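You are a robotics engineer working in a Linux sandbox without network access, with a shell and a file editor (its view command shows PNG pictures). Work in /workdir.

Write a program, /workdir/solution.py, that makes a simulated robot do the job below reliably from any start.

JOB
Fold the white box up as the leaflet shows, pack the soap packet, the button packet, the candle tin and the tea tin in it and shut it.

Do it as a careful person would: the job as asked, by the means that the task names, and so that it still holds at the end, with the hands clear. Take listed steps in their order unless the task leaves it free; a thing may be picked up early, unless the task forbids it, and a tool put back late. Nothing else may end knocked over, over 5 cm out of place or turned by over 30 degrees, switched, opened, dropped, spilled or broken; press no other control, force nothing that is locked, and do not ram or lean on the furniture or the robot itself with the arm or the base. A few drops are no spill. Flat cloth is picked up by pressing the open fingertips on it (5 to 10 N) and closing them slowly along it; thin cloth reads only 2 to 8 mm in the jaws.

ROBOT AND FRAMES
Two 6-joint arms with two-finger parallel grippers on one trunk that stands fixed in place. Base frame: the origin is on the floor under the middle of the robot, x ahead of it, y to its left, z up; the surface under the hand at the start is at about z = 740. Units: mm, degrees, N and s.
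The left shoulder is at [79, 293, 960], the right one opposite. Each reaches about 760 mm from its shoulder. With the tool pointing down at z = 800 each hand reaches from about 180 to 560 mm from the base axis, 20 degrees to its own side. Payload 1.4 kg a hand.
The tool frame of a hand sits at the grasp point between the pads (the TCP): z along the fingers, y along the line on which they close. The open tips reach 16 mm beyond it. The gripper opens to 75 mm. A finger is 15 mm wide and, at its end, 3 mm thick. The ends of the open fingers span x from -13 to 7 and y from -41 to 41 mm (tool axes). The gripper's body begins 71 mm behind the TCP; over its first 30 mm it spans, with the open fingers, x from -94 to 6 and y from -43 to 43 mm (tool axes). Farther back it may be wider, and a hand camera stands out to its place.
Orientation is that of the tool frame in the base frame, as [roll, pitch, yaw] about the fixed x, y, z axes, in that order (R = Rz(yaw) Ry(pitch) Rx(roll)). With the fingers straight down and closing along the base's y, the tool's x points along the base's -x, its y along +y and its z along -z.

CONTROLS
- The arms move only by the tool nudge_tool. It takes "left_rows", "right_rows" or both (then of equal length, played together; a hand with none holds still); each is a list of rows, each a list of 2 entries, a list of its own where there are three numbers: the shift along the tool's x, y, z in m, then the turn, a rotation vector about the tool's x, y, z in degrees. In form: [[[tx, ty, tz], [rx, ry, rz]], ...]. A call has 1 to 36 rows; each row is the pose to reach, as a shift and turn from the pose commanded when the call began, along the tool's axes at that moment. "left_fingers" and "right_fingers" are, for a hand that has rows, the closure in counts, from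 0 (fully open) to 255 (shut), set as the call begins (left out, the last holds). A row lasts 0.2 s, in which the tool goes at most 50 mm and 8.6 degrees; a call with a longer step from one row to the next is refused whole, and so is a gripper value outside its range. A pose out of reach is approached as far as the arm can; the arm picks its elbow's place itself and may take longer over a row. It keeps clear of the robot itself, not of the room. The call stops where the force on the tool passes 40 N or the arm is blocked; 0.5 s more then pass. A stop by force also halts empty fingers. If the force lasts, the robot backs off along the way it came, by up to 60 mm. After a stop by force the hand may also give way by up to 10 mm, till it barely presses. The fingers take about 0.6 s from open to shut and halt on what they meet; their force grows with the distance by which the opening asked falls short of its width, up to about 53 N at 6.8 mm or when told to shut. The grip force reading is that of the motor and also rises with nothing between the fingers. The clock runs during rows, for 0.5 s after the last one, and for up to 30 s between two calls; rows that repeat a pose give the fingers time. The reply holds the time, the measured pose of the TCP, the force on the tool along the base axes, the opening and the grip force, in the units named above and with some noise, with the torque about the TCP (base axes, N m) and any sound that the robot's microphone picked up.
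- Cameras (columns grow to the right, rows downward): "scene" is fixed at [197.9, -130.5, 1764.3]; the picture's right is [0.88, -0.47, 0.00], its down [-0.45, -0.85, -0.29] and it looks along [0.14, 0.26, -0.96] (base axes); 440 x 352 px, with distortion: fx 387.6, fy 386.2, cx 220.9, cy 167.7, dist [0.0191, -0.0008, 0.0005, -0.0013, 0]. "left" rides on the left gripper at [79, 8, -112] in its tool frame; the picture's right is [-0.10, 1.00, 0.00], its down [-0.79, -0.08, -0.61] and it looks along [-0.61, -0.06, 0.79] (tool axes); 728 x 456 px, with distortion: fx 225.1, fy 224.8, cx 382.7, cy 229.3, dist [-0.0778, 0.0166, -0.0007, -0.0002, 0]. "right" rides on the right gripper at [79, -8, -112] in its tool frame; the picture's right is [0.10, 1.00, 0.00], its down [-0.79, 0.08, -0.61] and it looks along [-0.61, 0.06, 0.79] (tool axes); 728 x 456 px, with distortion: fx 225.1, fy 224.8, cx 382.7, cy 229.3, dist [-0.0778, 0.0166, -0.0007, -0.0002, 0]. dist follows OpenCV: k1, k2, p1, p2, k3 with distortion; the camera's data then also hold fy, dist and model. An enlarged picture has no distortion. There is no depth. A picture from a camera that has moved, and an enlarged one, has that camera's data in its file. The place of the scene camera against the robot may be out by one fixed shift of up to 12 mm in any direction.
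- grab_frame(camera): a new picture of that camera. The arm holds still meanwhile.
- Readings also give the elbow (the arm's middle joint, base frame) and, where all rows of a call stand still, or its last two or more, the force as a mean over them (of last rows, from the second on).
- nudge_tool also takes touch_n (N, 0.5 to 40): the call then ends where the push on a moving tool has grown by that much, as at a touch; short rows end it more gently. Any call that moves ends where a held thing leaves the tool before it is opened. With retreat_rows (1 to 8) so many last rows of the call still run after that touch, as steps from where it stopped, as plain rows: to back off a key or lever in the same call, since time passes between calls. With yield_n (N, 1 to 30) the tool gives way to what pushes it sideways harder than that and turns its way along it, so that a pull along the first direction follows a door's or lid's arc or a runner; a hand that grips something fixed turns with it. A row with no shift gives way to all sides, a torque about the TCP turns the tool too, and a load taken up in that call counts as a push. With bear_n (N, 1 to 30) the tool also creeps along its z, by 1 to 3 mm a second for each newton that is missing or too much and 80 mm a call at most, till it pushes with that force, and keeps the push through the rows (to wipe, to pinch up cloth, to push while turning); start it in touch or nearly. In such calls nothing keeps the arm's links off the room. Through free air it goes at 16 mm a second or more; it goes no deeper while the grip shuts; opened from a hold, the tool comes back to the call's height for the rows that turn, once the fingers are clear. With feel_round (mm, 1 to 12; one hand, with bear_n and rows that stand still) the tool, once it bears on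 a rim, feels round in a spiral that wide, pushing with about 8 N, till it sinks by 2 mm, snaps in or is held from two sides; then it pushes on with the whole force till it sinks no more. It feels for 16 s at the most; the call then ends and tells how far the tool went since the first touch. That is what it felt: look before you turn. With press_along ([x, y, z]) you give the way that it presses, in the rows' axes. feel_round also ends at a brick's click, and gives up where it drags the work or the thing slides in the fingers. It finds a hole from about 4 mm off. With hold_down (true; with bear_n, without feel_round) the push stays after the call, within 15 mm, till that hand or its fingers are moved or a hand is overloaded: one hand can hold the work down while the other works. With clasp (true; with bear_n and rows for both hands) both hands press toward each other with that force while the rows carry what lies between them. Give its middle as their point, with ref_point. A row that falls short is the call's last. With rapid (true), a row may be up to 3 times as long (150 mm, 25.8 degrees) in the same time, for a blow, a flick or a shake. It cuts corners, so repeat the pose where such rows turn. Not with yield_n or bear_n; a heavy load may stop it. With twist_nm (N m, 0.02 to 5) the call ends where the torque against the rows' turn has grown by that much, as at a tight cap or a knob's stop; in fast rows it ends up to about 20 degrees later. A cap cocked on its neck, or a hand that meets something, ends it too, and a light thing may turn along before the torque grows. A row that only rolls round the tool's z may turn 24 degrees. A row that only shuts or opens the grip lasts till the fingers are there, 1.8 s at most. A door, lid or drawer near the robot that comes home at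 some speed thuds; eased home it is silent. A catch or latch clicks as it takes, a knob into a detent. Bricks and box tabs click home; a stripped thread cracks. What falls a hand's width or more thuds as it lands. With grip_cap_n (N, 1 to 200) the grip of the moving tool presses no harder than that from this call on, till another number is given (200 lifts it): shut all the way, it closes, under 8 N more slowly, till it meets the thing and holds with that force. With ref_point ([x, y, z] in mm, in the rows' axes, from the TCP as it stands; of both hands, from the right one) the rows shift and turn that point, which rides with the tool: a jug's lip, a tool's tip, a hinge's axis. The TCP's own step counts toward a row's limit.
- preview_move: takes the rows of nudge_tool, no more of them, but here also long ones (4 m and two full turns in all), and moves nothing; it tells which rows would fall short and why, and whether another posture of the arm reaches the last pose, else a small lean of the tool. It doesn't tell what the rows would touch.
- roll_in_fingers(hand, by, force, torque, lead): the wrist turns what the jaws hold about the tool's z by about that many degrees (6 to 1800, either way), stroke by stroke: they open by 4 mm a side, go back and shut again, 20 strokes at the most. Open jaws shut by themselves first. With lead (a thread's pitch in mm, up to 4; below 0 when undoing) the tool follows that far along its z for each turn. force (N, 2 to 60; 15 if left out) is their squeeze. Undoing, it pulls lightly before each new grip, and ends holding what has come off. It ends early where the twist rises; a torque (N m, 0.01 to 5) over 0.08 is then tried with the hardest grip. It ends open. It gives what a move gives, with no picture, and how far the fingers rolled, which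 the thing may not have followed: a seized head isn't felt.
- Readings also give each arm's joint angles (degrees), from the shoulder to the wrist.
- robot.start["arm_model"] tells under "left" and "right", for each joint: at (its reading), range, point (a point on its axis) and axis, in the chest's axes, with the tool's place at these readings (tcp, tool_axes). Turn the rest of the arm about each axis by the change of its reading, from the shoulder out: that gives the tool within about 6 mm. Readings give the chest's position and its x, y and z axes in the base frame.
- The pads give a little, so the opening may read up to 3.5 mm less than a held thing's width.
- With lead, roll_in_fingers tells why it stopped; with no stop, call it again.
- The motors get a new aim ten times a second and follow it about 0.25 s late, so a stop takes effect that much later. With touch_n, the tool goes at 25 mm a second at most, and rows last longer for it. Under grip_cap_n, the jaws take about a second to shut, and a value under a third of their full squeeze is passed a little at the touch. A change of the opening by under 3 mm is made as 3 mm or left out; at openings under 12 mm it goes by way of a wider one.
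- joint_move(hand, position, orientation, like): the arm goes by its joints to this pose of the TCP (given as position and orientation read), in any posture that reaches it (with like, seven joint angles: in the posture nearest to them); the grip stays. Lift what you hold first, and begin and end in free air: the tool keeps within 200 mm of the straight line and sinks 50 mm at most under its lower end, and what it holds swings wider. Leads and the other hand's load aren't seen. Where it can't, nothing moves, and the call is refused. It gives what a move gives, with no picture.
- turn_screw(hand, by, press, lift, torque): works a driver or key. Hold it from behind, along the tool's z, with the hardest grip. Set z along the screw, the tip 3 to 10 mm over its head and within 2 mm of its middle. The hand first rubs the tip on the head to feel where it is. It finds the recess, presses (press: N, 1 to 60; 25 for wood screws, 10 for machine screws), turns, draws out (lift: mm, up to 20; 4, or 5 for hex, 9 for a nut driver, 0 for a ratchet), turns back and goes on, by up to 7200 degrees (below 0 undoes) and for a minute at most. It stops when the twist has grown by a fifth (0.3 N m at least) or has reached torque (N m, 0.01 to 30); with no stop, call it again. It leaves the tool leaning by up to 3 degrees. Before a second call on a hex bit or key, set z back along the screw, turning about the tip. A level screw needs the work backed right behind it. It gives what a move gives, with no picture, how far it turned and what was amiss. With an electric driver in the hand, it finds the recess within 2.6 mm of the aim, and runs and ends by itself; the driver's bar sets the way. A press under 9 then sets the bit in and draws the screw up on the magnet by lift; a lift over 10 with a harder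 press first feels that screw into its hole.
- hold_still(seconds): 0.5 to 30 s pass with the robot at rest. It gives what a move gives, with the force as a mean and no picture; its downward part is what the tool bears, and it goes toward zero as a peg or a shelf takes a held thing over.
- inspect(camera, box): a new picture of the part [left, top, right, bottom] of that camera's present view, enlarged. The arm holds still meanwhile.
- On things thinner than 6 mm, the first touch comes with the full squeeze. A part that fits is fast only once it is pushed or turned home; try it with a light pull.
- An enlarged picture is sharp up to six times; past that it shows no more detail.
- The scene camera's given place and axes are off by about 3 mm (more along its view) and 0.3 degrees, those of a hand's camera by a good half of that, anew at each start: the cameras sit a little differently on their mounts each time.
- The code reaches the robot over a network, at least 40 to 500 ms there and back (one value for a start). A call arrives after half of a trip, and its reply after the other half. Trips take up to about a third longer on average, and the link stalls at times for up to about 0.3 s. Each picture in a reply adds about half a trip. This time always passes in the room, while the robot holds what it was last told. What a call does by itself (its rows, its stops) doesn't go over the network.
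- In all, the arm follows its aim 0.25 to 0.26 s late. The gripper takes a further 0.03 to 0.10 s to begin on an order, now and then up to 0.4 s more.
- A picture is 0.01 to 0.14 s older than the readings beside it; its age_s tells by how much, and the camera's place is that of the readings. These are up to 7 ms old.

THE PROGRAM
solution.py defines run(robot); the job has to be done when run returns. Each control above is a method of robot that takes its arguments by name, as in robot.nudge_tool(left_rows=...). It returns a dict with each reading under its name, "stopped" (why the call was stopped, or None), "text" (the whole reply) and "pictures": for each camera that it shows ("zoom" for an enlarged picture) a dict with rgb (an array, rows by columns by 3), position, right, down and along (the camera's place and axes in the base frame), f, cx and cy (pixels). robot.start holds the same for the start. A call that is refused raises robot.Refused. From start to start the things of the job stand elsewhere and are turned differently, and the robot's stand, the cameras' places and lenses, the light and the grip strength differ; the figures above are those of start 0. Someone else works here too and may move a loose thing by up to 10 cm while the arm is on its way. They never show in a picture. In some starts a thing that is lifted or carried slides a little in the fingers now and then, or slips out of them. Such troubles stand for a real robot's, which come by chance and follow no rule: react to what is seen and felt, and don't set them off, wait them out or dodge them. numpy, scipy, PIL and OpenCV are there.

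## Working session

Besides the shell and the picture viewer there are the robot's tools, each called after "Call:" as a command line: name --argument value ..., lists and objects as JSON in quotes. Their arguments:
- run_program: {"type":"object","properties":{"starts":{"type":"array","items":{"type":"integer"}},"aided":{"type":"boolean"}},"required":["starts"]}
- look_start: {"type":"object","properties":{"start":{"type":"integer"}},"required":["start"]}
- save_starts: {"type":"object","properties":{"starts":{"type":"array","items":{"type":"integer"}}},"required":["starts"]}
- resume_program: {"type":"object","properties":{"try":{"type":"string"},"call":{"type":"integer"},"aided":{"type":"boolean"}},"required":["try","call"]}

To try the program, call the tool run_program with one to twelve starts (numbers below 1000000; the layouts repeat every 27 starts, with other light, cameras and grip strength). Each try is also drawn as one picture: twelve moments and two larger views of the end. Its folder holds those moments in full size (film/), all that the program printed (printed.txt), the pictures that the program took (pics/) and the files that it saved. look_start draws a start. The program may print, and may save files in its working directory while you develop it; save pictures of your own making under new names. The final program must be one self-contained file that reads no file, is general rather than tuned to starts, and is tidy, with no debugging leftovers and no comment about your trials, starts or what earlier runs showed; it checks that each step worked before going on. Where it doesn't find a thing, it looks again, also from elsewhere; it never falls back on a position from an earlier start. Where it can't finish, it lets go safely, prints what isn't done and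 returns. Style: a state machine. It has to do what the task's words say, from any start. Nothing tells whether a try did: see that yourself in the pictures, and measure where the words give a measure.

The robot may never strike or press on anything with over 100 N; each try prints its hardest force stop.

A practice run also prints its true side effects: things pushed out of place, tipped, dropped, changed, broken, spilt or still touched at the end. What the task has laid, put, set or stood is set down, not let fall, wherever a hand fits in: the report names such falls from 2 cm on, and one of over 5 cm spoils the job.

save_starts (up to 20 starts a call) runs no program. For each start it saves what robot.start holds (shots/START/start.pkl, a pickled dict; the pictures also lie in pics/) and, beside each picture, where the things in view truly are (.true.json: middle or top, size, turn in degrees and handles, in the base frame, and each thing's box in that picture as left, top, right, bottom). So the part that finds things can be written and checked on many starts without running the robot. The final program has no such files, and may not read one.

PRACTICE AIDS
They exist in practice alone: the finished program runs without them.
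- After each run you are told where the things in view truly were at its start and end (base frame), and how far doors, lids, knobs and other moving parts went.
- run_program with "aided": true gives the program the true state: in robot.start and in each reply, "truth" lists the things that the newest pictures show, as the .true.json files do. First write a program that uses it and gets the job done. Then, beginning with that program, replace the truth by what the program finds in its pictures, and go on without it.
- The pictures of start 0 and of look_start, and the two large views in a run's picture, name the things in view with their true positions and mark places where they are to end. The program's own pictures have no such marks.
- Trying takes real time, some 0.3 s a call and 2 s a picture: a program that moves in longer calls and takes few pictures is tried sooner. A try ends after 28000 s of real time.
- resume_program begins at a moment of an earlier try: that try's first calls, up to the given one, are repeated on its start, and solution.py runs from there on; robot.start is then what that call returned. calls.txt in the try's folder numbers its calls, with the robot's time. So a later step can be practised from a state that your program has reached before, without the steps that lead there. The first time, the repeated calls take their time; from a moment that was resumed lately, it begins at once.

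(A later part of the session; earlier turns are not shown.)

```bash
cd /workdir && wc -l src/*.py && cat src/job.py
```

```text
   204 src/arm.py
    48 src/base0.py
    41 src/devrig.py
    86 src/devrun.py
   154 src/find.py
   435 src/fold.py
   113 src/geom.py
   270 src/job.py
   153 src/model.py
   237 src/scene.py
   172 src/track.py
   157 src/view.py
  2070 total


# ---------------------------------------------------------------- the job

def both(name, angle):
    return {f'{hand} {name}': angle for hand in HANDS}


WALLED = both('side', 90) | both('front ear', 90) | both('back ear', 90)
TRAY = WALLED | {'front': 90, 'rim': 90, 'inner': 90}
SHUT = TRAY | both('wing', 92) | {'back': 88, 'lid': 89, 'flap': 90}

# The searches that find the shape of the front wall and its inner wall, be they loose or latched; and that of the lid.
FRONT = [[{'front': front, 'rim': min(bend, 50), 'inner': max(bend - 50, 0)} for front in range(0, 67, 6) for bend in range(0, 127, 6)],
         span({'front': (0, 66)}), span({'inner': (-6, 78)}), [{}, TRAY]]
LID = [span({'back': (24, 90), 'lid': (0, 66), 'flap': (60, 60)}, 6) + span({'back': (82, 88), 'lid': (72, 90), 'flap': (90, 90)}, 6),
       span({'lid': (0, 92)}), span({'back': (24, 92)}), span({'flap': (45, 96)})]

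# For each place that the box is worked on: where the hands come low there (u from and to, v to both sides),
# and how the box is folded when it leaves.
STATIONS = {'walls': ((-135, 135, 178), WALLED), 'front': ((-262, -170, 45), TRAY),
            'wings': ((140, 240, 180), TRAY | both('wing', 90)), 'lid': ((240, 325, 45), SHUT)}
SPOTS = {'soap packet': (27, -50), 'button packet': (-20, -50), 'candle tin': (17, 58), 'tea tin': (-12, 10)}
TRAY_ROOM = CUBE * [62, 92, 12] + [3, 0, 14]


def route(box, goal, back):
    """Places of the box on its way to a goal, turning about its middle and staying short of x = back."""
    middle, shape = pose(56 * X), apply(inverse(box.place), box.edges())
    d = difference(goal @ middle, box.place @ middle)
    steps = int(max(np.linalg.norm(d[:3]) / 25, abs(d[5]) / 7.5, 1)) + 1
    places = [blend(box.place @ middle, goal @ middle, (k + 1) / steps) @ inverse(middle) for k in range(steps)]
    return [box.place] + [pose(-max(apply(place, shape)[:, 0].max() - back, 0) * X) @ place for place in places]


class Job:
    """The state machine. Each state looks at what is there, does the next piece of its step, and names the next state."""

    STEPS = {'survey': 'find the flat box', 'sides': 'fold the sides up', 'ears': 'fold the ears in',
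             'front': 'fold the front wall and roll the inner wall in', 'tabs': 'press the tabs home',
             'wings': "fold the lid's wings", 'flap': "fold the lid's flap", 'lid': 'raise the lid',
             'pack': 'pack the things', 'shut': 'shut the box'}

    def __init__(self, robot):
        self.rig = Rig(robot)
        self.scene = Scene(self.rig)
        self.hands, self.porter = Hands(self.rig, self.scene.tracker), Porter(self.scene)
        self.state, self.tries, self.troubles = 'survey', Counter(), Counter()

    @property
    def box(self):
        return self.scene.box

    def run(self):
        while self.state != 'done':
            try:
                self.state = getattr(self, self.state)()
            except Failure as failure:
                print(f'Trouble while trying to {self.STEPS[self.state]}: {failure}')
                self.troubles[self.state] += 1
                self.back_off()
                if isinstance(failure, Exhausted) or self.troubles[self.state] > 8:
                    steps = list(self.STEPS)
                    print('Not done:', '; '.join(self.STEPS[step] for step in steps[steps.index(self.state):]))
                    return
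        print('The box is folded, packed and shut.')

    def attempt(self, what, limit, *choices):
        """Count a try at something, note what it may do to the creases, and give the number of earlier tries."""
        if self.tries[what] >= limit:
            raise Exhausted(f'could not {what} in {limit} tries')
        self.tries[what] += 1
        self.scene.choices = list(choices)
        return self.tries[what] - 1

    def back_off(self):
        """Stop pushing, set down what is carried, draw both hands out of the work, and make their commands known again."""
        arms = self.rig.arms
        for step in (lambda: self.rig.move({hand: arm.place for hand, arm in arms.items()}), self.porter.give_back,
                     lambda: self.rig.move({}, gaps=dict.fromkeys(HANDS, 75), grip_cap_n=200, dwell=4),
                     lambda: self.hands.withdraw('left'), lambda: self.hands.withdraw('right'), self.rig.settle):
            try:
                step()
            except Failure as failure:
                print('Trouble while backing off:', failure)

    # ---- where the box is worked on

    def station(self, name):
        front, back = self.scene.table.front, self.scene.table.back
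        x, y, heading = {'walls': (np.clip(back - 298, 292, max(front + 90, 340)), 0, 0), 'front': (max(front + 75, 335), 0, 90),
                         'wings': (max(front + 5, 248), 0, 0), 'lid': (max(front + 70, 325), -60, 90)}[name]
        return pose([x, y, TABLE], turn(heading * Z))

    def work_area(self, name):
        """The cells that the box and the hands will sweep, from the way to this station on."""
        box, cells, names = self.box, footprint(self.box), list(STATIONS)
        for name in names[names.index(name):]:
            (near, far, wide), folds = STATIONS[name]
            for place in route(box, self.station(name), self.scene.table.back - 6):
                footprint(Box(place, box.angles), cells)
            box = Box(self.station(name), folds)
            paint(cells, apply(box.place, [(u, v, 0) for u in (near, far) for v in (-wide, wide)]))
        return cells > 0

    def ready_at(self, name, u):
        """Look at the box. If a thing is in the way or the box is not at its station, see to that and give False."""
        self.scene.look(u)
        busy = self.work_area(name)
        room = distance_to(busy)
        for thing in self.scene.things:
            if thing.place is None:
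                self.scene.locate(thing)
            if not thing.packed and min(room[cell_of(p)] for p in thing.corners()) < 10 and self.tries[f'move the {thing.name}'] < 4:
                self.attempt(f'move the {thing.name}', 4)
                self.porter.put_aside(thing, busy)
                return False
        places = route(self.box, self.station(name), self.scene.table.back - 6)
        off = difference(places[-1], self.box.place)
        flat = min(self.box.angles[hand + ' side'] for hand in HANDS) < 60
        shift, spin = (18, 9) if flat else (26, 13) if name == 'walls' else (16, 6)
        if np.linalg.norm(off[:2]) < shift and abs(off[5]) < spin:
            return True
        self.attempt(f'bring the box to where its {name} can be folded', 16)
        if flat:
            stages = np.ceil(abs(off[5]) / 46 + 0.01)
            self.hands.drag(places[:1 + int(np.ceil((len(places) - 1) / stages))])
        else:
            hand, grip, count = self.hands.wall_to_grip(places)
            self.scene.park(OTHER[hand])
            self.hands.shift(hand, grip, places[:count])
        return False

    def fold_panel(self, hand, name, holder, pry, fold):
        """Start a panel's crease if it lies flat, or else hold the box down and fold the panel over."""
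        angle = self.box.angles[name]
        if angle < 3.5:
            self.attempt(f'start the crease of the {name}', 6, span({name: (0, 45)}, 1.5))
            self.hands.pry(hand, name, **pry)
        else:
            again = self.attempt(f'fold the {name}', 5, span({name: (0, 110)}))
            self.hands.hold(*holder)
            self.hands.fold(hand, name, **fold | {'goal': fold['goal'] + 3 * again})
            self.hands.lift_off(OTHER[hand])

    # ---- the states

    def survey(self):
        self.scene.survey()
        return 'sides'

    def sides(self):
        if not self.ready_at('walls', 20):
            return 'sides'
        for hand, s in SIDE.items():
            if self.box.angles[hand + ' side'] < 72:
                self.fold_panel(hand, hand + ' side', (self.hands.upright(OTHER[hand], 20), (0, -s * 25, 2), 14),
                                dict(goal=24, press=22, squeeze=14), dict(goal=140, radius=39, wait=45 - 15 * s))
                return 'sides'
        return 'ears'

    def ears(self):
        now = self.box.angles
        for (hand, s), (ear, enough, goal) in product(SIDE.items(), (('back', 84, 156), ('front', 77, 150))):
            name = f'{hand} {ear} ear'
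            if now[name] < enough:
                standing = [span({other: (60, 105)}) for other in WALLED if other != name and now[other] > 60]
                again = self.attempt(f'fold the {name}', 5, *standing, span({name: (0, 114)}))
                self.hands.hold(self.hands.upright(OTHER[hand], 25), (-12, -s * 20, 2), 14)
                self.hands.fold_ear(hand, name, goal + 2 * min(again, 2), 3 + 2 * again)
                self.hands.lift_off(OTHER[hand])
                self.scene.look()
                return 'ears'
        return 'front'

    def front(self):
        if not self.ready_at('front', -40):
            return 'front'
        now = self.box.angles
        if now['front'] > 78:
            return 'tabs'
        self.rig.heard = ''
        if now['front'] < 25 or now['rim'] < 15:
            self.attempt('raise the front wall', 4, *FRONT)
            self.hands.raise_front()
        else:
            self.attempt('roll the inner wall in', 4, *FRONT)
            self.hands.roll_inner_wall()
        return 'front'

    def tabs(self):
        if self.box.angles['front'] <= 78:
            return 'front'
        if self.tries['press the tabs home'] and self.rig.heard.count('click') >= 2:
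            self.scene.tracker.fix({name: angle for name, angle in TRAY.items() if 'back' not in name})
            return 'wings'
        again = self.attempt('press the tabs home', 6, *FRONT)
        self.scene.park('left')
        self.hands.press_rim((0, -45, 45)[again % 3], 19 + again)
        self.scene.look(-40)
        return 'tabs'

    def wings(self):
        if not self.ready_at('wings', 130):
            return 'wings'
        for hand, s in SIDE.items():
            if self.box.angles[hand + ' wing'] < 86:
                self.fold_panel(hand, hand + ' wing', (self.hands.upright(OTHER[hand], 22, -12), (185, -s * 10, 2), 16),
                                dict(goal=29, press=22, squeeze=14, slide=4 * s), dict(goal=156, radius=32, wait=5, slide=4 * s))
                return 'wings'
        return 'flap'

    def flap(self):
        if not self.ready_at('lid', 150):
            return 'flap'
        if self.box.angles['flap'] > 44:
            return 'lid'
        self.fold_panel('left', 'flap', (self.hands.upright('right', 27), (185, 0, 2), 20),
                        dict(goal=29, press=24, squeeze=15), dict(goal=106, radius=32, wait=0))
        return 'flap'

    def lid(self):
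        if self.box.angles['back'] > 22:
            return 'pack'
        self.attempt('raise the lid', 4, span({'back': (0, 66), 'lid': (0, 60)}, 6), span({'back': (0, 66)}), span({'lid': (0, 60)}))
        self.hands.raise_lid()
        self.scene.look(80)
        return 'lid'

    def pack(self):
        if not self.ready_at('lid', 40):
            return 'pack'
        for thing in self.scene.things:
            room = apply(self.box.place, TRAY_ROOM)
            thing.packed = max(thing.shows_within(view, self.scene.tracker.tints[view.hand], room) for view in self.scene.views) > 30
            if not thing.packed:
                self.attempt(f'pack the {thing.name}', 7)
                self.pack_one(thing)
                return 'pack'
        return 'shut'

    def pack_one(self, thing):
        self.scene.locate(thing)
        hand, spot = 'left' if thing.place[1] > 0 else 'right', self.box.point(*SPOTS[thing.name], CARD)
        grip = next(self.porter.grips(thing, hand, True), None)
        if grip is None:
            self.porter.put_aside(thing, self.work_area('lid'))
            return
        self.porter.pick(thing, hand, grip)
        self.porter.put(pose(spot, turn((turn_of(self.box.place)[2] - 90 + self.porter.yaws(thing, grip)[0]) * Z)))
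        thing.packed = True

    def shut(self):
        now = self.box.angles
        if self.tries['press the lid down'] and now['lid'] + now['back'] > 173:
            self.scene.park(*HANDS)
            return 'done'
        if now['lid'] > 68 and now['back'] > 72:
            self.attempt('press the lid down', 4, *LID)
            self.scene.park('left')
            self.hands.press_lid()
        else:
            self.attempt('shut the box', 5, *LID)
            self.hands.shut()
        self.scene.look()
        return 'shut'


def run(robot):
    Job(robot).run()
```

```bash
cd /workdir && cat src/fold.py
```

```text
# ---------------------------------------------------------------- handling the box

def tool(p, lean=(0, 0), yaw=0.0, tip=TIP):
    """Hand pose with a point of the tool at p; lean moves the wrist toward +x and +y by so many degrees."""
    R = turn([-lean[1], lean[0], 0]) @ turn([0, 0, yaw]) @ DOWN
    return pose(np.asarray(p, float) - R @ np.asarray(tip, float), R)


def raised(T, height):
    return pose(height * Z) @ T


class Crease:
    """A crease in the box frame, with its panel's direction and the way that it goes at any angle."""

    def __init__(self, box, name):
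        parent, point, axis, _ = PANELS[name]
        frame = inverse(box.place) @ box.frames()[parent]
        self.point, self.axis = apply(frame, [*point, CARD / 2]), frame[:3, :3] @ axis
        self.up = frame[:3, 2]
        self.out = np.cross(self.up, self.axis)
        self.depth = ((OUTLINES[name] - point) @ np.cross(Z, axis)[:2]).max()

    def along(self, angle):
        return turn(self.axis * angle) @ self.out

    def onward(self, angle):
        return turn(self.axis * angle) @ self.up

    def at(self, angle, radius, behind=2.0):
        """A point so far behind the panel's outer face."""
        return self.point + radius * self.along(angle) - (CARD / 2 + behind) * self.onward(angle)

    def polar(self, point, behind=2.0):
        """Angle and radius at which a point lies behind the panel."""
        x, y = (point - self.point) @ self.out, (point - self.point) @ self.up
        radius = np.hypot(x, y)
        return (np.degrees(np.arctan2(y, x) + np.arcsin(min(1.0, (CARD / 2 + behind) / radius))) + 90) % 360 - 90, radius


class Finger:
    """A point of a hand to touch the box with, and the hand's axes in the box frame."""

    def __init__(self, hand, axes, tip=TIP):
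        self.hand, self.axes, self.tip = hand, axes, np.asarray(tip, float)

    def at(self, point):
        return pose(np.asarray(point, float) - self.axes @ self.tip, self.axes)


class Hands:
    """Ways to handle the box. Points, poses and forces are in the box frame."""

    def __init__(self, rig, tracker):
        self.rig, self.tracker, self.arms = rig, tracker, rig.arms

    @property
    def box(self):
        return self.tracker.box

    def upright(self, hand, outward, forward=0.0, yaw=0.0, tip=TIP):
        """A hand that leans to the side of its own arm, and away from the robot, by so many degrees."""
        return Finger(hand, self.box.place[:3, :3].T @ tool(np.zeros(3), (forward, SIDE[hand] * outward), yaw)[:3, :3], tip)

    def facing(self, hand, crease, lean, gap, which=1):
        """A hand that closes across a crease and leans outward: the end of its outer (1) or inner (-1) finger."""
        flip = np.sign((self.box.place[:3, :3] @ crease.out)[1])
        axes = turn(-crease.axis * lean) @ np.array([np.cross(flip * crease.out, -Z), flip * crease.out, -Z]).T
        return Finger(hand, axes, [1.5, which * flip * (gap / 2 + 1.5), 14.5])

    def where(self, finger):
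        return apply(inverse(self.box.place) @ self.arms[finger.hand].place, finger.tip)

    def force(self, finger):
        return self.box.place[:3, :3].T @ self.arms[finger.hand].push(finger.tip)

    def go(self, paths, pushes=None, **options):
        place = self.box.place
        self.rig.move({hand: [place @ T for T in path] for hand, path in paths.items()},
                      pushes={hand: (np.array(forces, float) @ place[:3, :3].T, tip)
                              for hand, (forces, tip) in (pushes or {}).items()}, **options)

    def lead(self, finger, points, gap=None, **options):
        """Move a finger through free air."""
        self.go({finger.hand: [finger.at(p) for p in points]}, gaps=None if gap is None else {finger.hand: gap}, **options)

    def push(self, finger, points, forces, speed=40.0, dwell=1, **options):
        """Move a finger through points while it pushes, with one force or with one for each point."""
        self.lead(finger, points, pushes={finger.hand: (forces, finger.tip)}, speed=speed, dwell=dwell, **options)

    def hover(self, finger, point, gap, high=55.0, low=10.0, **options):
        """Come down to just above a point; gives the place to aim at, which makes up for the arm's trailing."""
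        self.lead(finger, [point + high * Z, point + low * Z], gap, dwell=1, **options)
        return point + np.clip(point - self.where(finger), -6, 6) * [1, 1, 0]

    def hold(self, finger, point, force, gap=0):
        """Press the fingertips on a point, and leave them pressing."""
        point = np.array(point, float)
        aim = self.hover(finger, point, gap, high=max(68 - point[2], 45), grip_cap_n=200)
        self.push(finger, [aim - 2.5 * Z], -1.0 * Z, speed=30)
        self.push(finger, [point], -force * Z)

    def lift_off(self, hand, height=70.0):
        aim = self.arms[hand].aim
        self.rig.move({hand: [aim, raised(aim, height)]})

    def withdraw(self, hand):
        """Draw a hand back along its fingers, and up, if it is low."""
        arm = self.arms[hand]
        if apply(arm.place, TIP)[2] < TABLE + 110:
            back = arm.aim @ pose(-30 * Z)
            self.rig.move({hand: [back, raised(back, 35)]}, speed=60)

    def wall_grip(self, side, u, yaw):
        """The pose in which a hand grips a standing side wall from above."""
        lean = np.cos(np.radians(self.box.angles[side + ' side']))
        return tool((u, SIDE[side] * (96.5 + 30 * lean), 27), (0, 0), yaw)

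    def grab(self, hand, grip):
        self.go({hand: [raised(grip, 58), raised(grip, 41)]}, gaps={hand: 40}, grip_cap_n=200)
        self.go({hand: [grip]}, speed=80, dwell=1)
        if not 1.0 < self.rig.grip(hand, 0, 30) < 6.0:
            raise Failure('the side wall is not between the fingers')

    def let_go(self, hand):
        self.rig.grip(hand, 36)
        self.lift_off(hand, 48)

    def drag(self, places):
        """Slide the flat blank through some places, with two fingertips pressed on it."""
        across, fingers, spots, paths, pushes = 120 * places[len(places) // 2][1, :3], {}, {}, {}, {}
        for hand, arm in self.arms.items():
            spots[hand] = 20 * X + SIDE[hand] * across
            track = np.array([apply(place, spots[hand]) for place in places])
            lean = first(lean for lean in product(range(0, -40, -6), [0])
                         if arm.reaches([tool(p, lean) for p in (track[0] + 70 * Z, track[-1] + 70 * Z)]))
            fingers[hand], paths[hand] = self.upright(hand, 0, lean[0]), [tool(p, lean) for p in track]
            pushes[hand] = np.array([2.4 * unit(way) - 6.0 * Z for way in np.gradient(track, axis=0) + 1e-6]), TIP
        self.go({hand: [finger.at(spots[hand] + w * Z) for w in (62, 10)] for hand, finger in fingers.items()},
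                gaps=dict.fromkeys(HANDS, 0), grip_cap_n=200)
        for force in (1.0, 6.0):
            self.rig.move({hand: paths[hand][0] for hand in HANDS}, speed=30, dwell=1, pushes=dict.fromkeys(HANDS, (-force * Z, TIP)))
        self.tracker.box = Box(places[-1], self.box.angles)
        self.rig.move(paths, speed=50, dwell=1, pushes=pushes)
        lags = {hand: (paths[hand][-1] - arm.place)[:3, 3] * [1, 1, 0] for hand, arm in self.arms.items()}
        self.rig.move({hand: pose(lags[hand]) @ paths[hand][-1] for hand in HANDS}, speed=50, dwell=1,
                      pushes={hand: (forces[-1], TIP) for hand, (forces, _) in pushes.items()})
        ends = {hand: paths[hand][-1] for hand in HANDS}
        self.rig.move(ends, pushes=dict.fromkeys(HANDS, (-6.0 * Z, TIP)))
        self.rig.move({hand: [T, raised(T, 62)] for hand, T in ends.items()})

    def wall_to_grip(self, places):
        """The hand and its grip on a side wall that take the tray through the most of these places, and how many."""
        for count in range(len(places), 1, -1):
            for hand, side, u, yaw in product(('right', 'left'), ('right', 'left'), (20, -15), (0, 180)):
                grip = self.wall_grip(side, u + (15 if yaw else -15), yaw)
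                way = [place @ grip for place in places[:count]]
                if self.arms[hand].reaches([raised(way[0], 58), *way, raised(way[-1], 48)]):
                    return hand, grip, count
        raise Failure('no hand reaches a side wall')

    def shift(self, hand, grip, places):
        """Take the tray by a side wall and slide it through some places."""
        self.grab(hand, grip)
        self.tracker.box = Box(places[-1], self.box.angles)
        self.rig.move({hand: [place @ grip for place in places]}, speed=70, spin=30, dwell=1)
        self.let_go(hand)

    def pry(self, hand, name, goal, press, squeeze, slide=0.0):
        """Start a crease that lies flat: one finger stands behind it, the other squeezes the panel's edge and tilts it up."""
        crease, wide = Crease(self.box, name), 74.0
        level = self.facing(hand, crease, 0, wide, -1)
        inner = np.sign(level.tip[1])

        def standing(gap, tilt):
            return Finger(hand, turn(crease.axis * tilt) @ level.axes, [1.5, inner * (gap / 2 + 1), 16])

        def bear(poses, force, gap, **options):
            self.go({hand: poses}, pushes={hand: (force, standing(gap, 0).tip)}, **({'dwell': 1} | options))

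        down, inward, flat = -press * Z, -6.0 * crease.out, -3.0
        foot = crease.point + slide * crease.axis + (crease.depth + 3.5 - wide) * crease.out + CARD / 2 * Z
        aim = self.hover(standing(wide, flat), foot, wide, grip_cap_n=squeeze)
        bear([standing(wide, flat).at(aim - 3 * Z)], -1.0 * Z, 0, speed=30)
        ready = [standing(wide - 4, flat).at(foot)]
        bear(ready, down, 0.8 * wide, speed=30)
        bear(ready, down + inward, 0.8 * wide, speed=30)
        bear(ready, down + inward, 0.8 * wide, gaps={hand: wide - 22}, grip_cap_n=squeeze, dwell=3)
        gap, tilt = self.arms[hand].gap, flat
        foot[:2] = self.where(standing(gap, 0))[:2]
        if gap > wide - 12:
            angles = np.radians(np.linspace(0, goal, 5)[1:])
            across, height = gap + 1 - crease.depth * (1 - np.cos(angles)), crease.depth * np.sin(angles) - CARD
            tilts = np.degrees(np.arctan2(height, across))
            arc = [standing(span - 1, tilt).at(foot) for span, tilt in zip(np.hypot(across, height), tilts)]
            bear(arc, down + inward, 1.2 * gap, spin=14, dwell=2)
            bear(arc[-1:], down, 1.2 * gap, dwell=0)
            tilt = tilts[-1]
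        bear([standing(wide, tilt).at(foot)], down, wide, gaps={hand: 75})
        self.go({hand: [standing(wide, tilt).at(foot), standing(wide, 0).at(foot + 55 * Z)]})

    def swing(self, finger, crease, goal, radius, force=2.0):
        """Push a panel round its crease with the force that it is felt to need; gives the angle that it came to."""
        pad = np.degrees(np.arctan2(-finger.axes[2, 2], -finger.axes[:, 2] @ crease.out))

        def felt():
            """Where the fingertip is, and the panel's angle, whose edge may rest higher up on the pad."""
            angle, reach = crease.polar(self.where(finger))
            ahead = np.degrees(np.arcsin(np.clip(reach * np.sin(np.radians(pad - angle)) / crease.depth, -1, 1)))
            return angle, reach, max(angle, pad - ahead) if angle < pad else angle

        (angle, reach, panel), stalls = felt(), 0
        while angle < goal - 3 and stalls < 6:
            ends = np.linspace(angle, min(goal, angle + 14), 3)[1:]
            pull = np.clip(0.2 * (radius - reach), -2, 2) - 1.5 * (panel < 30)
            self.push(finger, [crease.at(a, radius) for a in ends],
                      [force * crease.onward(a) + pull * crease.along(a) for a in ends + panel - angle], speed=50)
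            before, (angle, reach, panel) = angle, felt()
            force = np.clip(self.force(finger) @ crease.onward(panel), 0, 8)
            stalls += (angle < before + 1.5) * (2 if force > 7 else 1)
        return angle

    def fold(self, hand, name, goal, radius, wait, slide=0.0):
        """Slide a finger under a panel whose crease was started, and fold it over. The box has to be held."""
        crease = Crease(self.box, name)
        crease.point += slide * crease.axis
        finger = self.facing(hand, crease, 40, 34)
        start = crease.point + (crease.depth + 10) * crease.out
        self.lead(finger, [start + 60 * Z, start + 10 * Z], 34, grip_cap_n=200)
        self.push(finger, [start], -1.0 * Z, speed=30)
        self.push(finger, [start + 1.5 * Z - 16 * crease.out], -2.0 * crease.out - 0.7 * Z, speed=20)
        angle = self.swing(finger, crease, goal, radius)
        if wait and angle > goal - 20:
            self.rig.wait(wait)
        free = max(0.6 * angle - 27, 5)
        away = crease.at(free, radius, 12) + (16 * crease.out if angle < 45 else 0)
        self.lead(finger, [crease.at(a, radius) for a in np.linspace(angle, free, 6)] + [away, away + 55 * Z], speed=80)

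    def fold_ear(self, hand, name, goal, wait):
        """Push an ear round with one finger, then pinch it toward its side wall. The box has to be held."""
        crease, s, begin = Crease(self.box, name), SIDE[hand], min(self.box.angles[name], 80)
        middle, lever = (24, 45) if 'front' in name else (36, 41.5)
        up, wide = crease.axis * np.sign(crease.axis[2]), 56.0
        finger = Finger(hand, np.array([-X, np.cross(up, X), -up]).T, [1.5, -s * wide / 2, 16])
        section = np.array([[x, -s * y, 0] for x in (5.5, -20) for y in (0, 6)]) @ finger.axes.T
        foot = crease.point + 1.5 * up

        def behind(angle):
            normal, along = crease.onward(angle), crease.along(angle)
            radius = max(38, 35 / np.sin(np.radians(max(angle, 90))))
            corner = section[np.argmax(section @ (normal - 0.01 * along))]
            return foot + (radius - 0.5 * corner @ along) * along - (CARD / 2 + corner @ normal) * normal

        self.lead(finger, [behind(begin - 20) + 50 * up], wide, grip_cap_n=200)
        self.lead(finger, [behind(begin - 20)], speed=80, dwell=1)
        angles = np.linspace(begin, 128, 10)
        self.push(finger, [behind(a) for a in angles], [2.0 * crease.onward(a) for a in angles], speed=50)
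        gap = CARD + lever * np.sin(np.radians(goal)) - 0.8
        pinch, between = Finger(hand, finger.axes), [foot - middle * crease.out + (gap - CARD) / 2 * crease.up]
        self.lead(pinch, between, gap, dwell=3)
        self.rig.wait(wait)
        self.lead(pinch, between, wide, dwell=1)
        self.lead(finger, [behind(a) for a in (128, 112, 95, 72)] + [behind(72) + 50 * up], speed=80)

    def slip_under(self, finger, crease, gap, radii, lifter, grip, height):
        """Tilt the box by a side wall, slide a finger under a panel that lies flat, and set the box down again."""
        outside, edge, under = (crease.point + radius * crease.out for radius in (radii[0], crease.depth + 12, radii[1]))
        self.lead(finger, [outside + 90 * Z], gap, grip_cap_n=200)
        self.grab(lifter, grip)
        self.go({lifter: [raised(grip, height)]}, dwell=1)
        self.lead(finger, [outside + 10 * Z])
        self.lead(finger, [edge + 2 * Z, under + 2.5 * Z], speed=40, dwell=1)
        self.go({lifter: [raised(grip, 3)]}, speed=50, dwell=1)
        self.let_go(lifter)

    def inner_wall(self, front, rim, inner, radius, behind=1.5):
        return Crease(self.box.folded({'front': front, 'rim': rim}), 'inner').at(inner, radius, behind)

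    def raise_front(self):
        """Stand the front wall up and bend the inner wall over its top, so that both creases take a set."""
        crease = Crease(self.box, 'front')
        crease.depth = 99.5
        finger = self.facing('right', crease, 48, 30)
        if self.box.angles['front'] < 12:
            self.slip_under(finger, crease, 30, (118, 86), 'left', self.wall_grip('left', 20, -180), 21)
            self.hold(self.upright('left', 28), (22, 25, 2), 16)
        else:
            below = crease.at(max(self.box.angles['front'] - 20, 5), 88)
            self.lead(finger, [below + [-45, 0, 70]], 30)
            self.hold(self.upright('left', 28), (22, 25, 2), 16)
            self.lead(finger, [below + [-35, 0, 0], below], speed=80)
        if self.swing(finger, crease, 96, 90) < 80:
            raise Failure('the front wall did not come up')
        rim = Crease(self.box.folded({'front': 92}), 'rim')
        for steps in (((16, 45, 3.2, -1.6), (33, 45, 3.4, -3.2)), ((52, 44, 2.4, -4.8), (70, 42, 1.0, -5.5), (86, 40, 0.0, -6.0))):
            self.push(finger, [rim.at(a, r, 1.5) for a, r, _, _ in steps], [(u, 0, w) for _, _, u, w in steps])
        self.rig.wait(1.5)
        back = [self.inner_wall(90, 58, 8, 34), self.inner_wall(70, 48, 5, 34), self.inner_wall(42, 38, 3, 34, 8)]
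        self.lead(finger, back + [back[-1] + [-14, 0, 35]], speed=80)
        self.lift_off('left')

    def stand_wall(self, crease, gap):
        """Hold the floor down and push the front wall upright; gives the hand's lean, and the point to turn it about next."""
        now = self.box.angles
        if now['rim'] + now['inner'] < 74:
            finger, lean, pivot = self.facing('right', crease, 22, gap, -1), 22, [-69, 0, 48]
            way = [self.inner_wall(min(now['front'], 70) - 8, now['rim'] - 3, now['inner'] - 3, 37, 12)]
            way += [self.inner_wall(front, max(rim, now['rim']), max(8, now['inner']), 37) for front, rim in ((70, 40), (88, 46))]
            opening, forces = gap, [(1.3, 0, -0.8), (1.8, 0, -2)]
        else:
            finger, lean, pivot = self.facing('right', crease, 50, 75), 42, [-72, 0, 33]
            way = [crease.at(angle, 32) for angle in (max(now['front'] - 20, 20), 70, 87)]
            opening, forces = 75, [2.0 * crease.onward(70), 4.0 * X]
        self.lead(finger, [way[0] + [-25, 0, 45]], opening, grip_cap_n=200)
        self.hold(self.upright('left', 32), (25, 25, 2), 16)
        self.lead(finger, way[:1], speed=80)
        self.push(finger, way[1:], forces)
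        if opening != gap:
            self.push(self.facing('right', crease, lean, gap), way[-1:], forces[-1], gap=gap)
        return lean, np.array(pivot, float)

    def roll_inner_wall(self):
        """Ride the inner wall down with one finger, while the other comes down outside, and shut them on the double wall."""
        crease, gap = Crease(self.box, 'front'), 46.0
        steep, pivot = self.stand_wall(crease, gap)
        finger = self.facing('right', crease, steep, gap, -1)
        # A wall that is pushed past upright wedges the sides apart, so ease it back while pressing down.
        for inward, down in ((1.5, 4), (0.8, 6), (0, 7), (-1, 9), (-2, 11), (0, 13), (-2, 15)):
            goal = pivot + turn(16 * Y) @ (self.where(finger) * [1, 0, 1] - pivot)
            finger = self.facing('right', crease, np.interp(goal[2], (35, 70), (10, steep)), gap, -1)
            self.push(finger, [goal], (inward + 3 * (steep > 30), 0, -down))
            if self.where(finger)[2] < 41:
                break
        for lean, height, force in ((6, 29, 7), (0, 13, 4), (0, 13, 7), (0, 13, 11)):
            if 15 < self.where(finger)[2] < 45:
                finger = self.facing('right', crease, lean, 34, -1)
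                self.push(finger, [(-38, 0, height)], -force * Z, gap=34)
        both = Finger('right', finger.axes)
        if self.where(finger)[2] < 26:
            self.latch(crease)
        here = self.where(both) * [1, 0, 1]
        self.lead(both, [here + Z])
        self.lead(both, [here + 10 * Z], 75, grip_cap_n=200, dwell=3)
        self.lead(both, [(-80, 0, 100)], speed=100)
        self.lift_off('left')

    def latch(self, crease):
        """Squeeze the double wall shut. Tilting the hand lifts the tabs over the floor; sliding it down rubs them into the slots."""
        def both(lean):
            return Finger('right', self.facing('right', crease, lean, 0).axes)

        wall = [(-64, 0, 13)]
        for opening, lean, force in ((34, 6, 19), (15, 9, 21), (15, 6, 24)):
            self.lead(both(-2), wall, opening, speed=25, dwell=2)
            self.lead(both(-2), wall, 0, grip_cap_n=35, dwell=5)
            self.push(both(lean), wall, 2 * Z, spin=15, dwell=3)
            self.push(both(-4), wall, 2 * Z, spin=15, dwell=3)
            if self.arms['right'].gap < 13:
                self.push(both(0), wall, -force * Z, grip_cap_n=force / 2, dwell=5)
            if 'click' in self.rig.heard:
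                return

    def press_rim(self, v, force):
        """Press on the top of the front wall, which drives the inner wall's tabs into their slots."""
        self.hold(self.upright('right', -2, yaw=90), (-61, v, 49.5), force)
        self.rig.wait(0.5)
        self.lift_off('right', 45)

    def raise_lid(self):
        """Stand the back wall up with the lid on it, so that its crease takes a set."""
        crease = Crease(self.box, 'back')
        crease.depth = 175.0
        finger = self.facing('left', crease, 50, 75)
        self.slip_under(finger, crease, 75, (193 + 40 * max(np.cos(np.radians(self.box.angles['flap'])), 0), 160), 'right', self.wall_grip('right', 35, 0), 25)
        self.hold(self.upright('right', 32), (0, 0, 2), 18)
        angle = self.swing(finger, crease, 98, 160, force=1.0)
        self.rig.wait(5)
        away = crease.point + 230 * crease.out + 90 * Z
        self.lead(finger, [crease.at(a, 160) for a in np.linspace(angle, min(angle, 28), 6)] + [away], speed=100)
        self.lift_off('right', 90)

    def bring_lid_over(self, pusher):
        """Hold the tray by its front wall, and push the lid till it hangs over the tray; gives its angle."""
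        now, holder = self.box.angles, self.upright('right', 50)
        self.lead(pusher, [(300, 0, 190)], 0, grip_cap_n=200)
        self.hold(holder, (-65, 0, 50), 12)
        start = min(now['back'], 80) - 10
        hinge = Crease(self.box.folded({'back': start}), 'lid')
        self.lead(pusher, [hinge.at(now['lid'], 125, 45), hinge.at(now['lid'], 103, 14)])
        backs = np.linspace(start + 15, 90, 4)
        hinges = [Crease(self.box.folded({'back': back}), 'lid') for back in backs]
        self.push(pusher, [hinge.at(now['lid'], 103) for hinge in hinges],
                  [f * hinge.onward(now['lid']) for f, hinge in zip((0.3, 0.5, 0.8, 1.2), hinges)], speed=70)
        lids = np.linspace(min(now['lid'], 50), 58, 5)[1:]
        self.push(pusher, [hinges[-1].at(a, 103) for a in lids], [1.8 * hinges[-1].onward(a) for a in lids], speed=60)
        self.lead(holder, [(-65, 0, 50), (-110, 0, 75), (-115, 0, 150)])
        return hinges[-1].polar(self.where(pusher), 6)[0]

    def shut(self):
        """Bring the lid over, tuck its flap behind the front wall with the pad of one finger, and press it down with the other."""
        v, back = -40 * Y, self.upright('left', 55)
        lid, flap = self.bring_lid_over(back), self.box.angles['flap']
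        hinge, lower = Crease(self.box.folded({'back': 90}), 'lid'), self.upright('right', 10, tip=[1.5, -37.5, 15.5])

        def on_flap(lid, flap, behind=0.0):
            return Crease(self.box.folded({'back': 90, 'lid': lid}), 'flap').at(flap, 28, behind) + v

        self.lead(lower, [on_flap(lid, flap, 25) - 10 * X, on_flap(lid, flap, 12)], 75)
        self.lead(lower, [on_flap(lid + 4, flap + 6)], speed=30, dwell=1)
        stop = np.array([72.5, 0, 36]) + v
        self.lead(back, [hinge.at(lid, 103, 25), (110, 0, 100), stop + 16 * X])
        self.lead(back, [stop], speed=30, dwell=1)

        def tuck(finger, point, force, tip):
            self.go({'right': [finger.at(point)], 'left': [back.at(stop)]}, speed=30, dwell=1,
                    pushes={'right': (force, tip), 'left': (-force[0] * X, TIP)})

        for lid, flap, more in ((63, 76, 0.5), (66, 88, 0.5), (67, 98, 0.5), (67, 106, 0.5), (69, 108, 0), (73, 106, 0)):
            force = np.clip(self.force(lower), -5, 5) * [1, 0, 1] + more * X
            tuck(lower, on_flap(lid, flap), force, lower.tip)
        # The flap's end slides down the pad into the tray, while the other finger comes down on the lid.
        for lean, u, w, inward, more in ((10, -53, 53, 1.1, 1.2), (5, -54, 52, 1.1, 1.2), (-1, -60, 54, 0.5, 0), (-3, -63, 55, 0, 0)):
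            lower, upper = (self.upright('right', lean, tip=lower.tip * [1, side, 1]) for side in (1, -1))
            down = np.clip(more - self.force(upper)[2], 3, 12)
            tuck(lower, np.array([u, 0, w]) + v, np.array([inward * force[0], 0, -down]), upper.tip)
        tuck(lower, np.array([-64, 0, 59]) + v, np.zeros(3), TIP)
        self.go({'right': [lower.at(np.array([-68, 0, 130]) + v)], 'left': [back.at(stop + [60, 0, 40])]}, speed=80)

    def press_lid(self):
        """Press the lid down with one finger till the other lands on the front wall, which leaves the lid flush."""
        self.hold(self.upright('right', 0), (-51.5, 0, 50), 13, gap=26)
        self.rig.wait(3)
        self.lift_off('right', 70)
```

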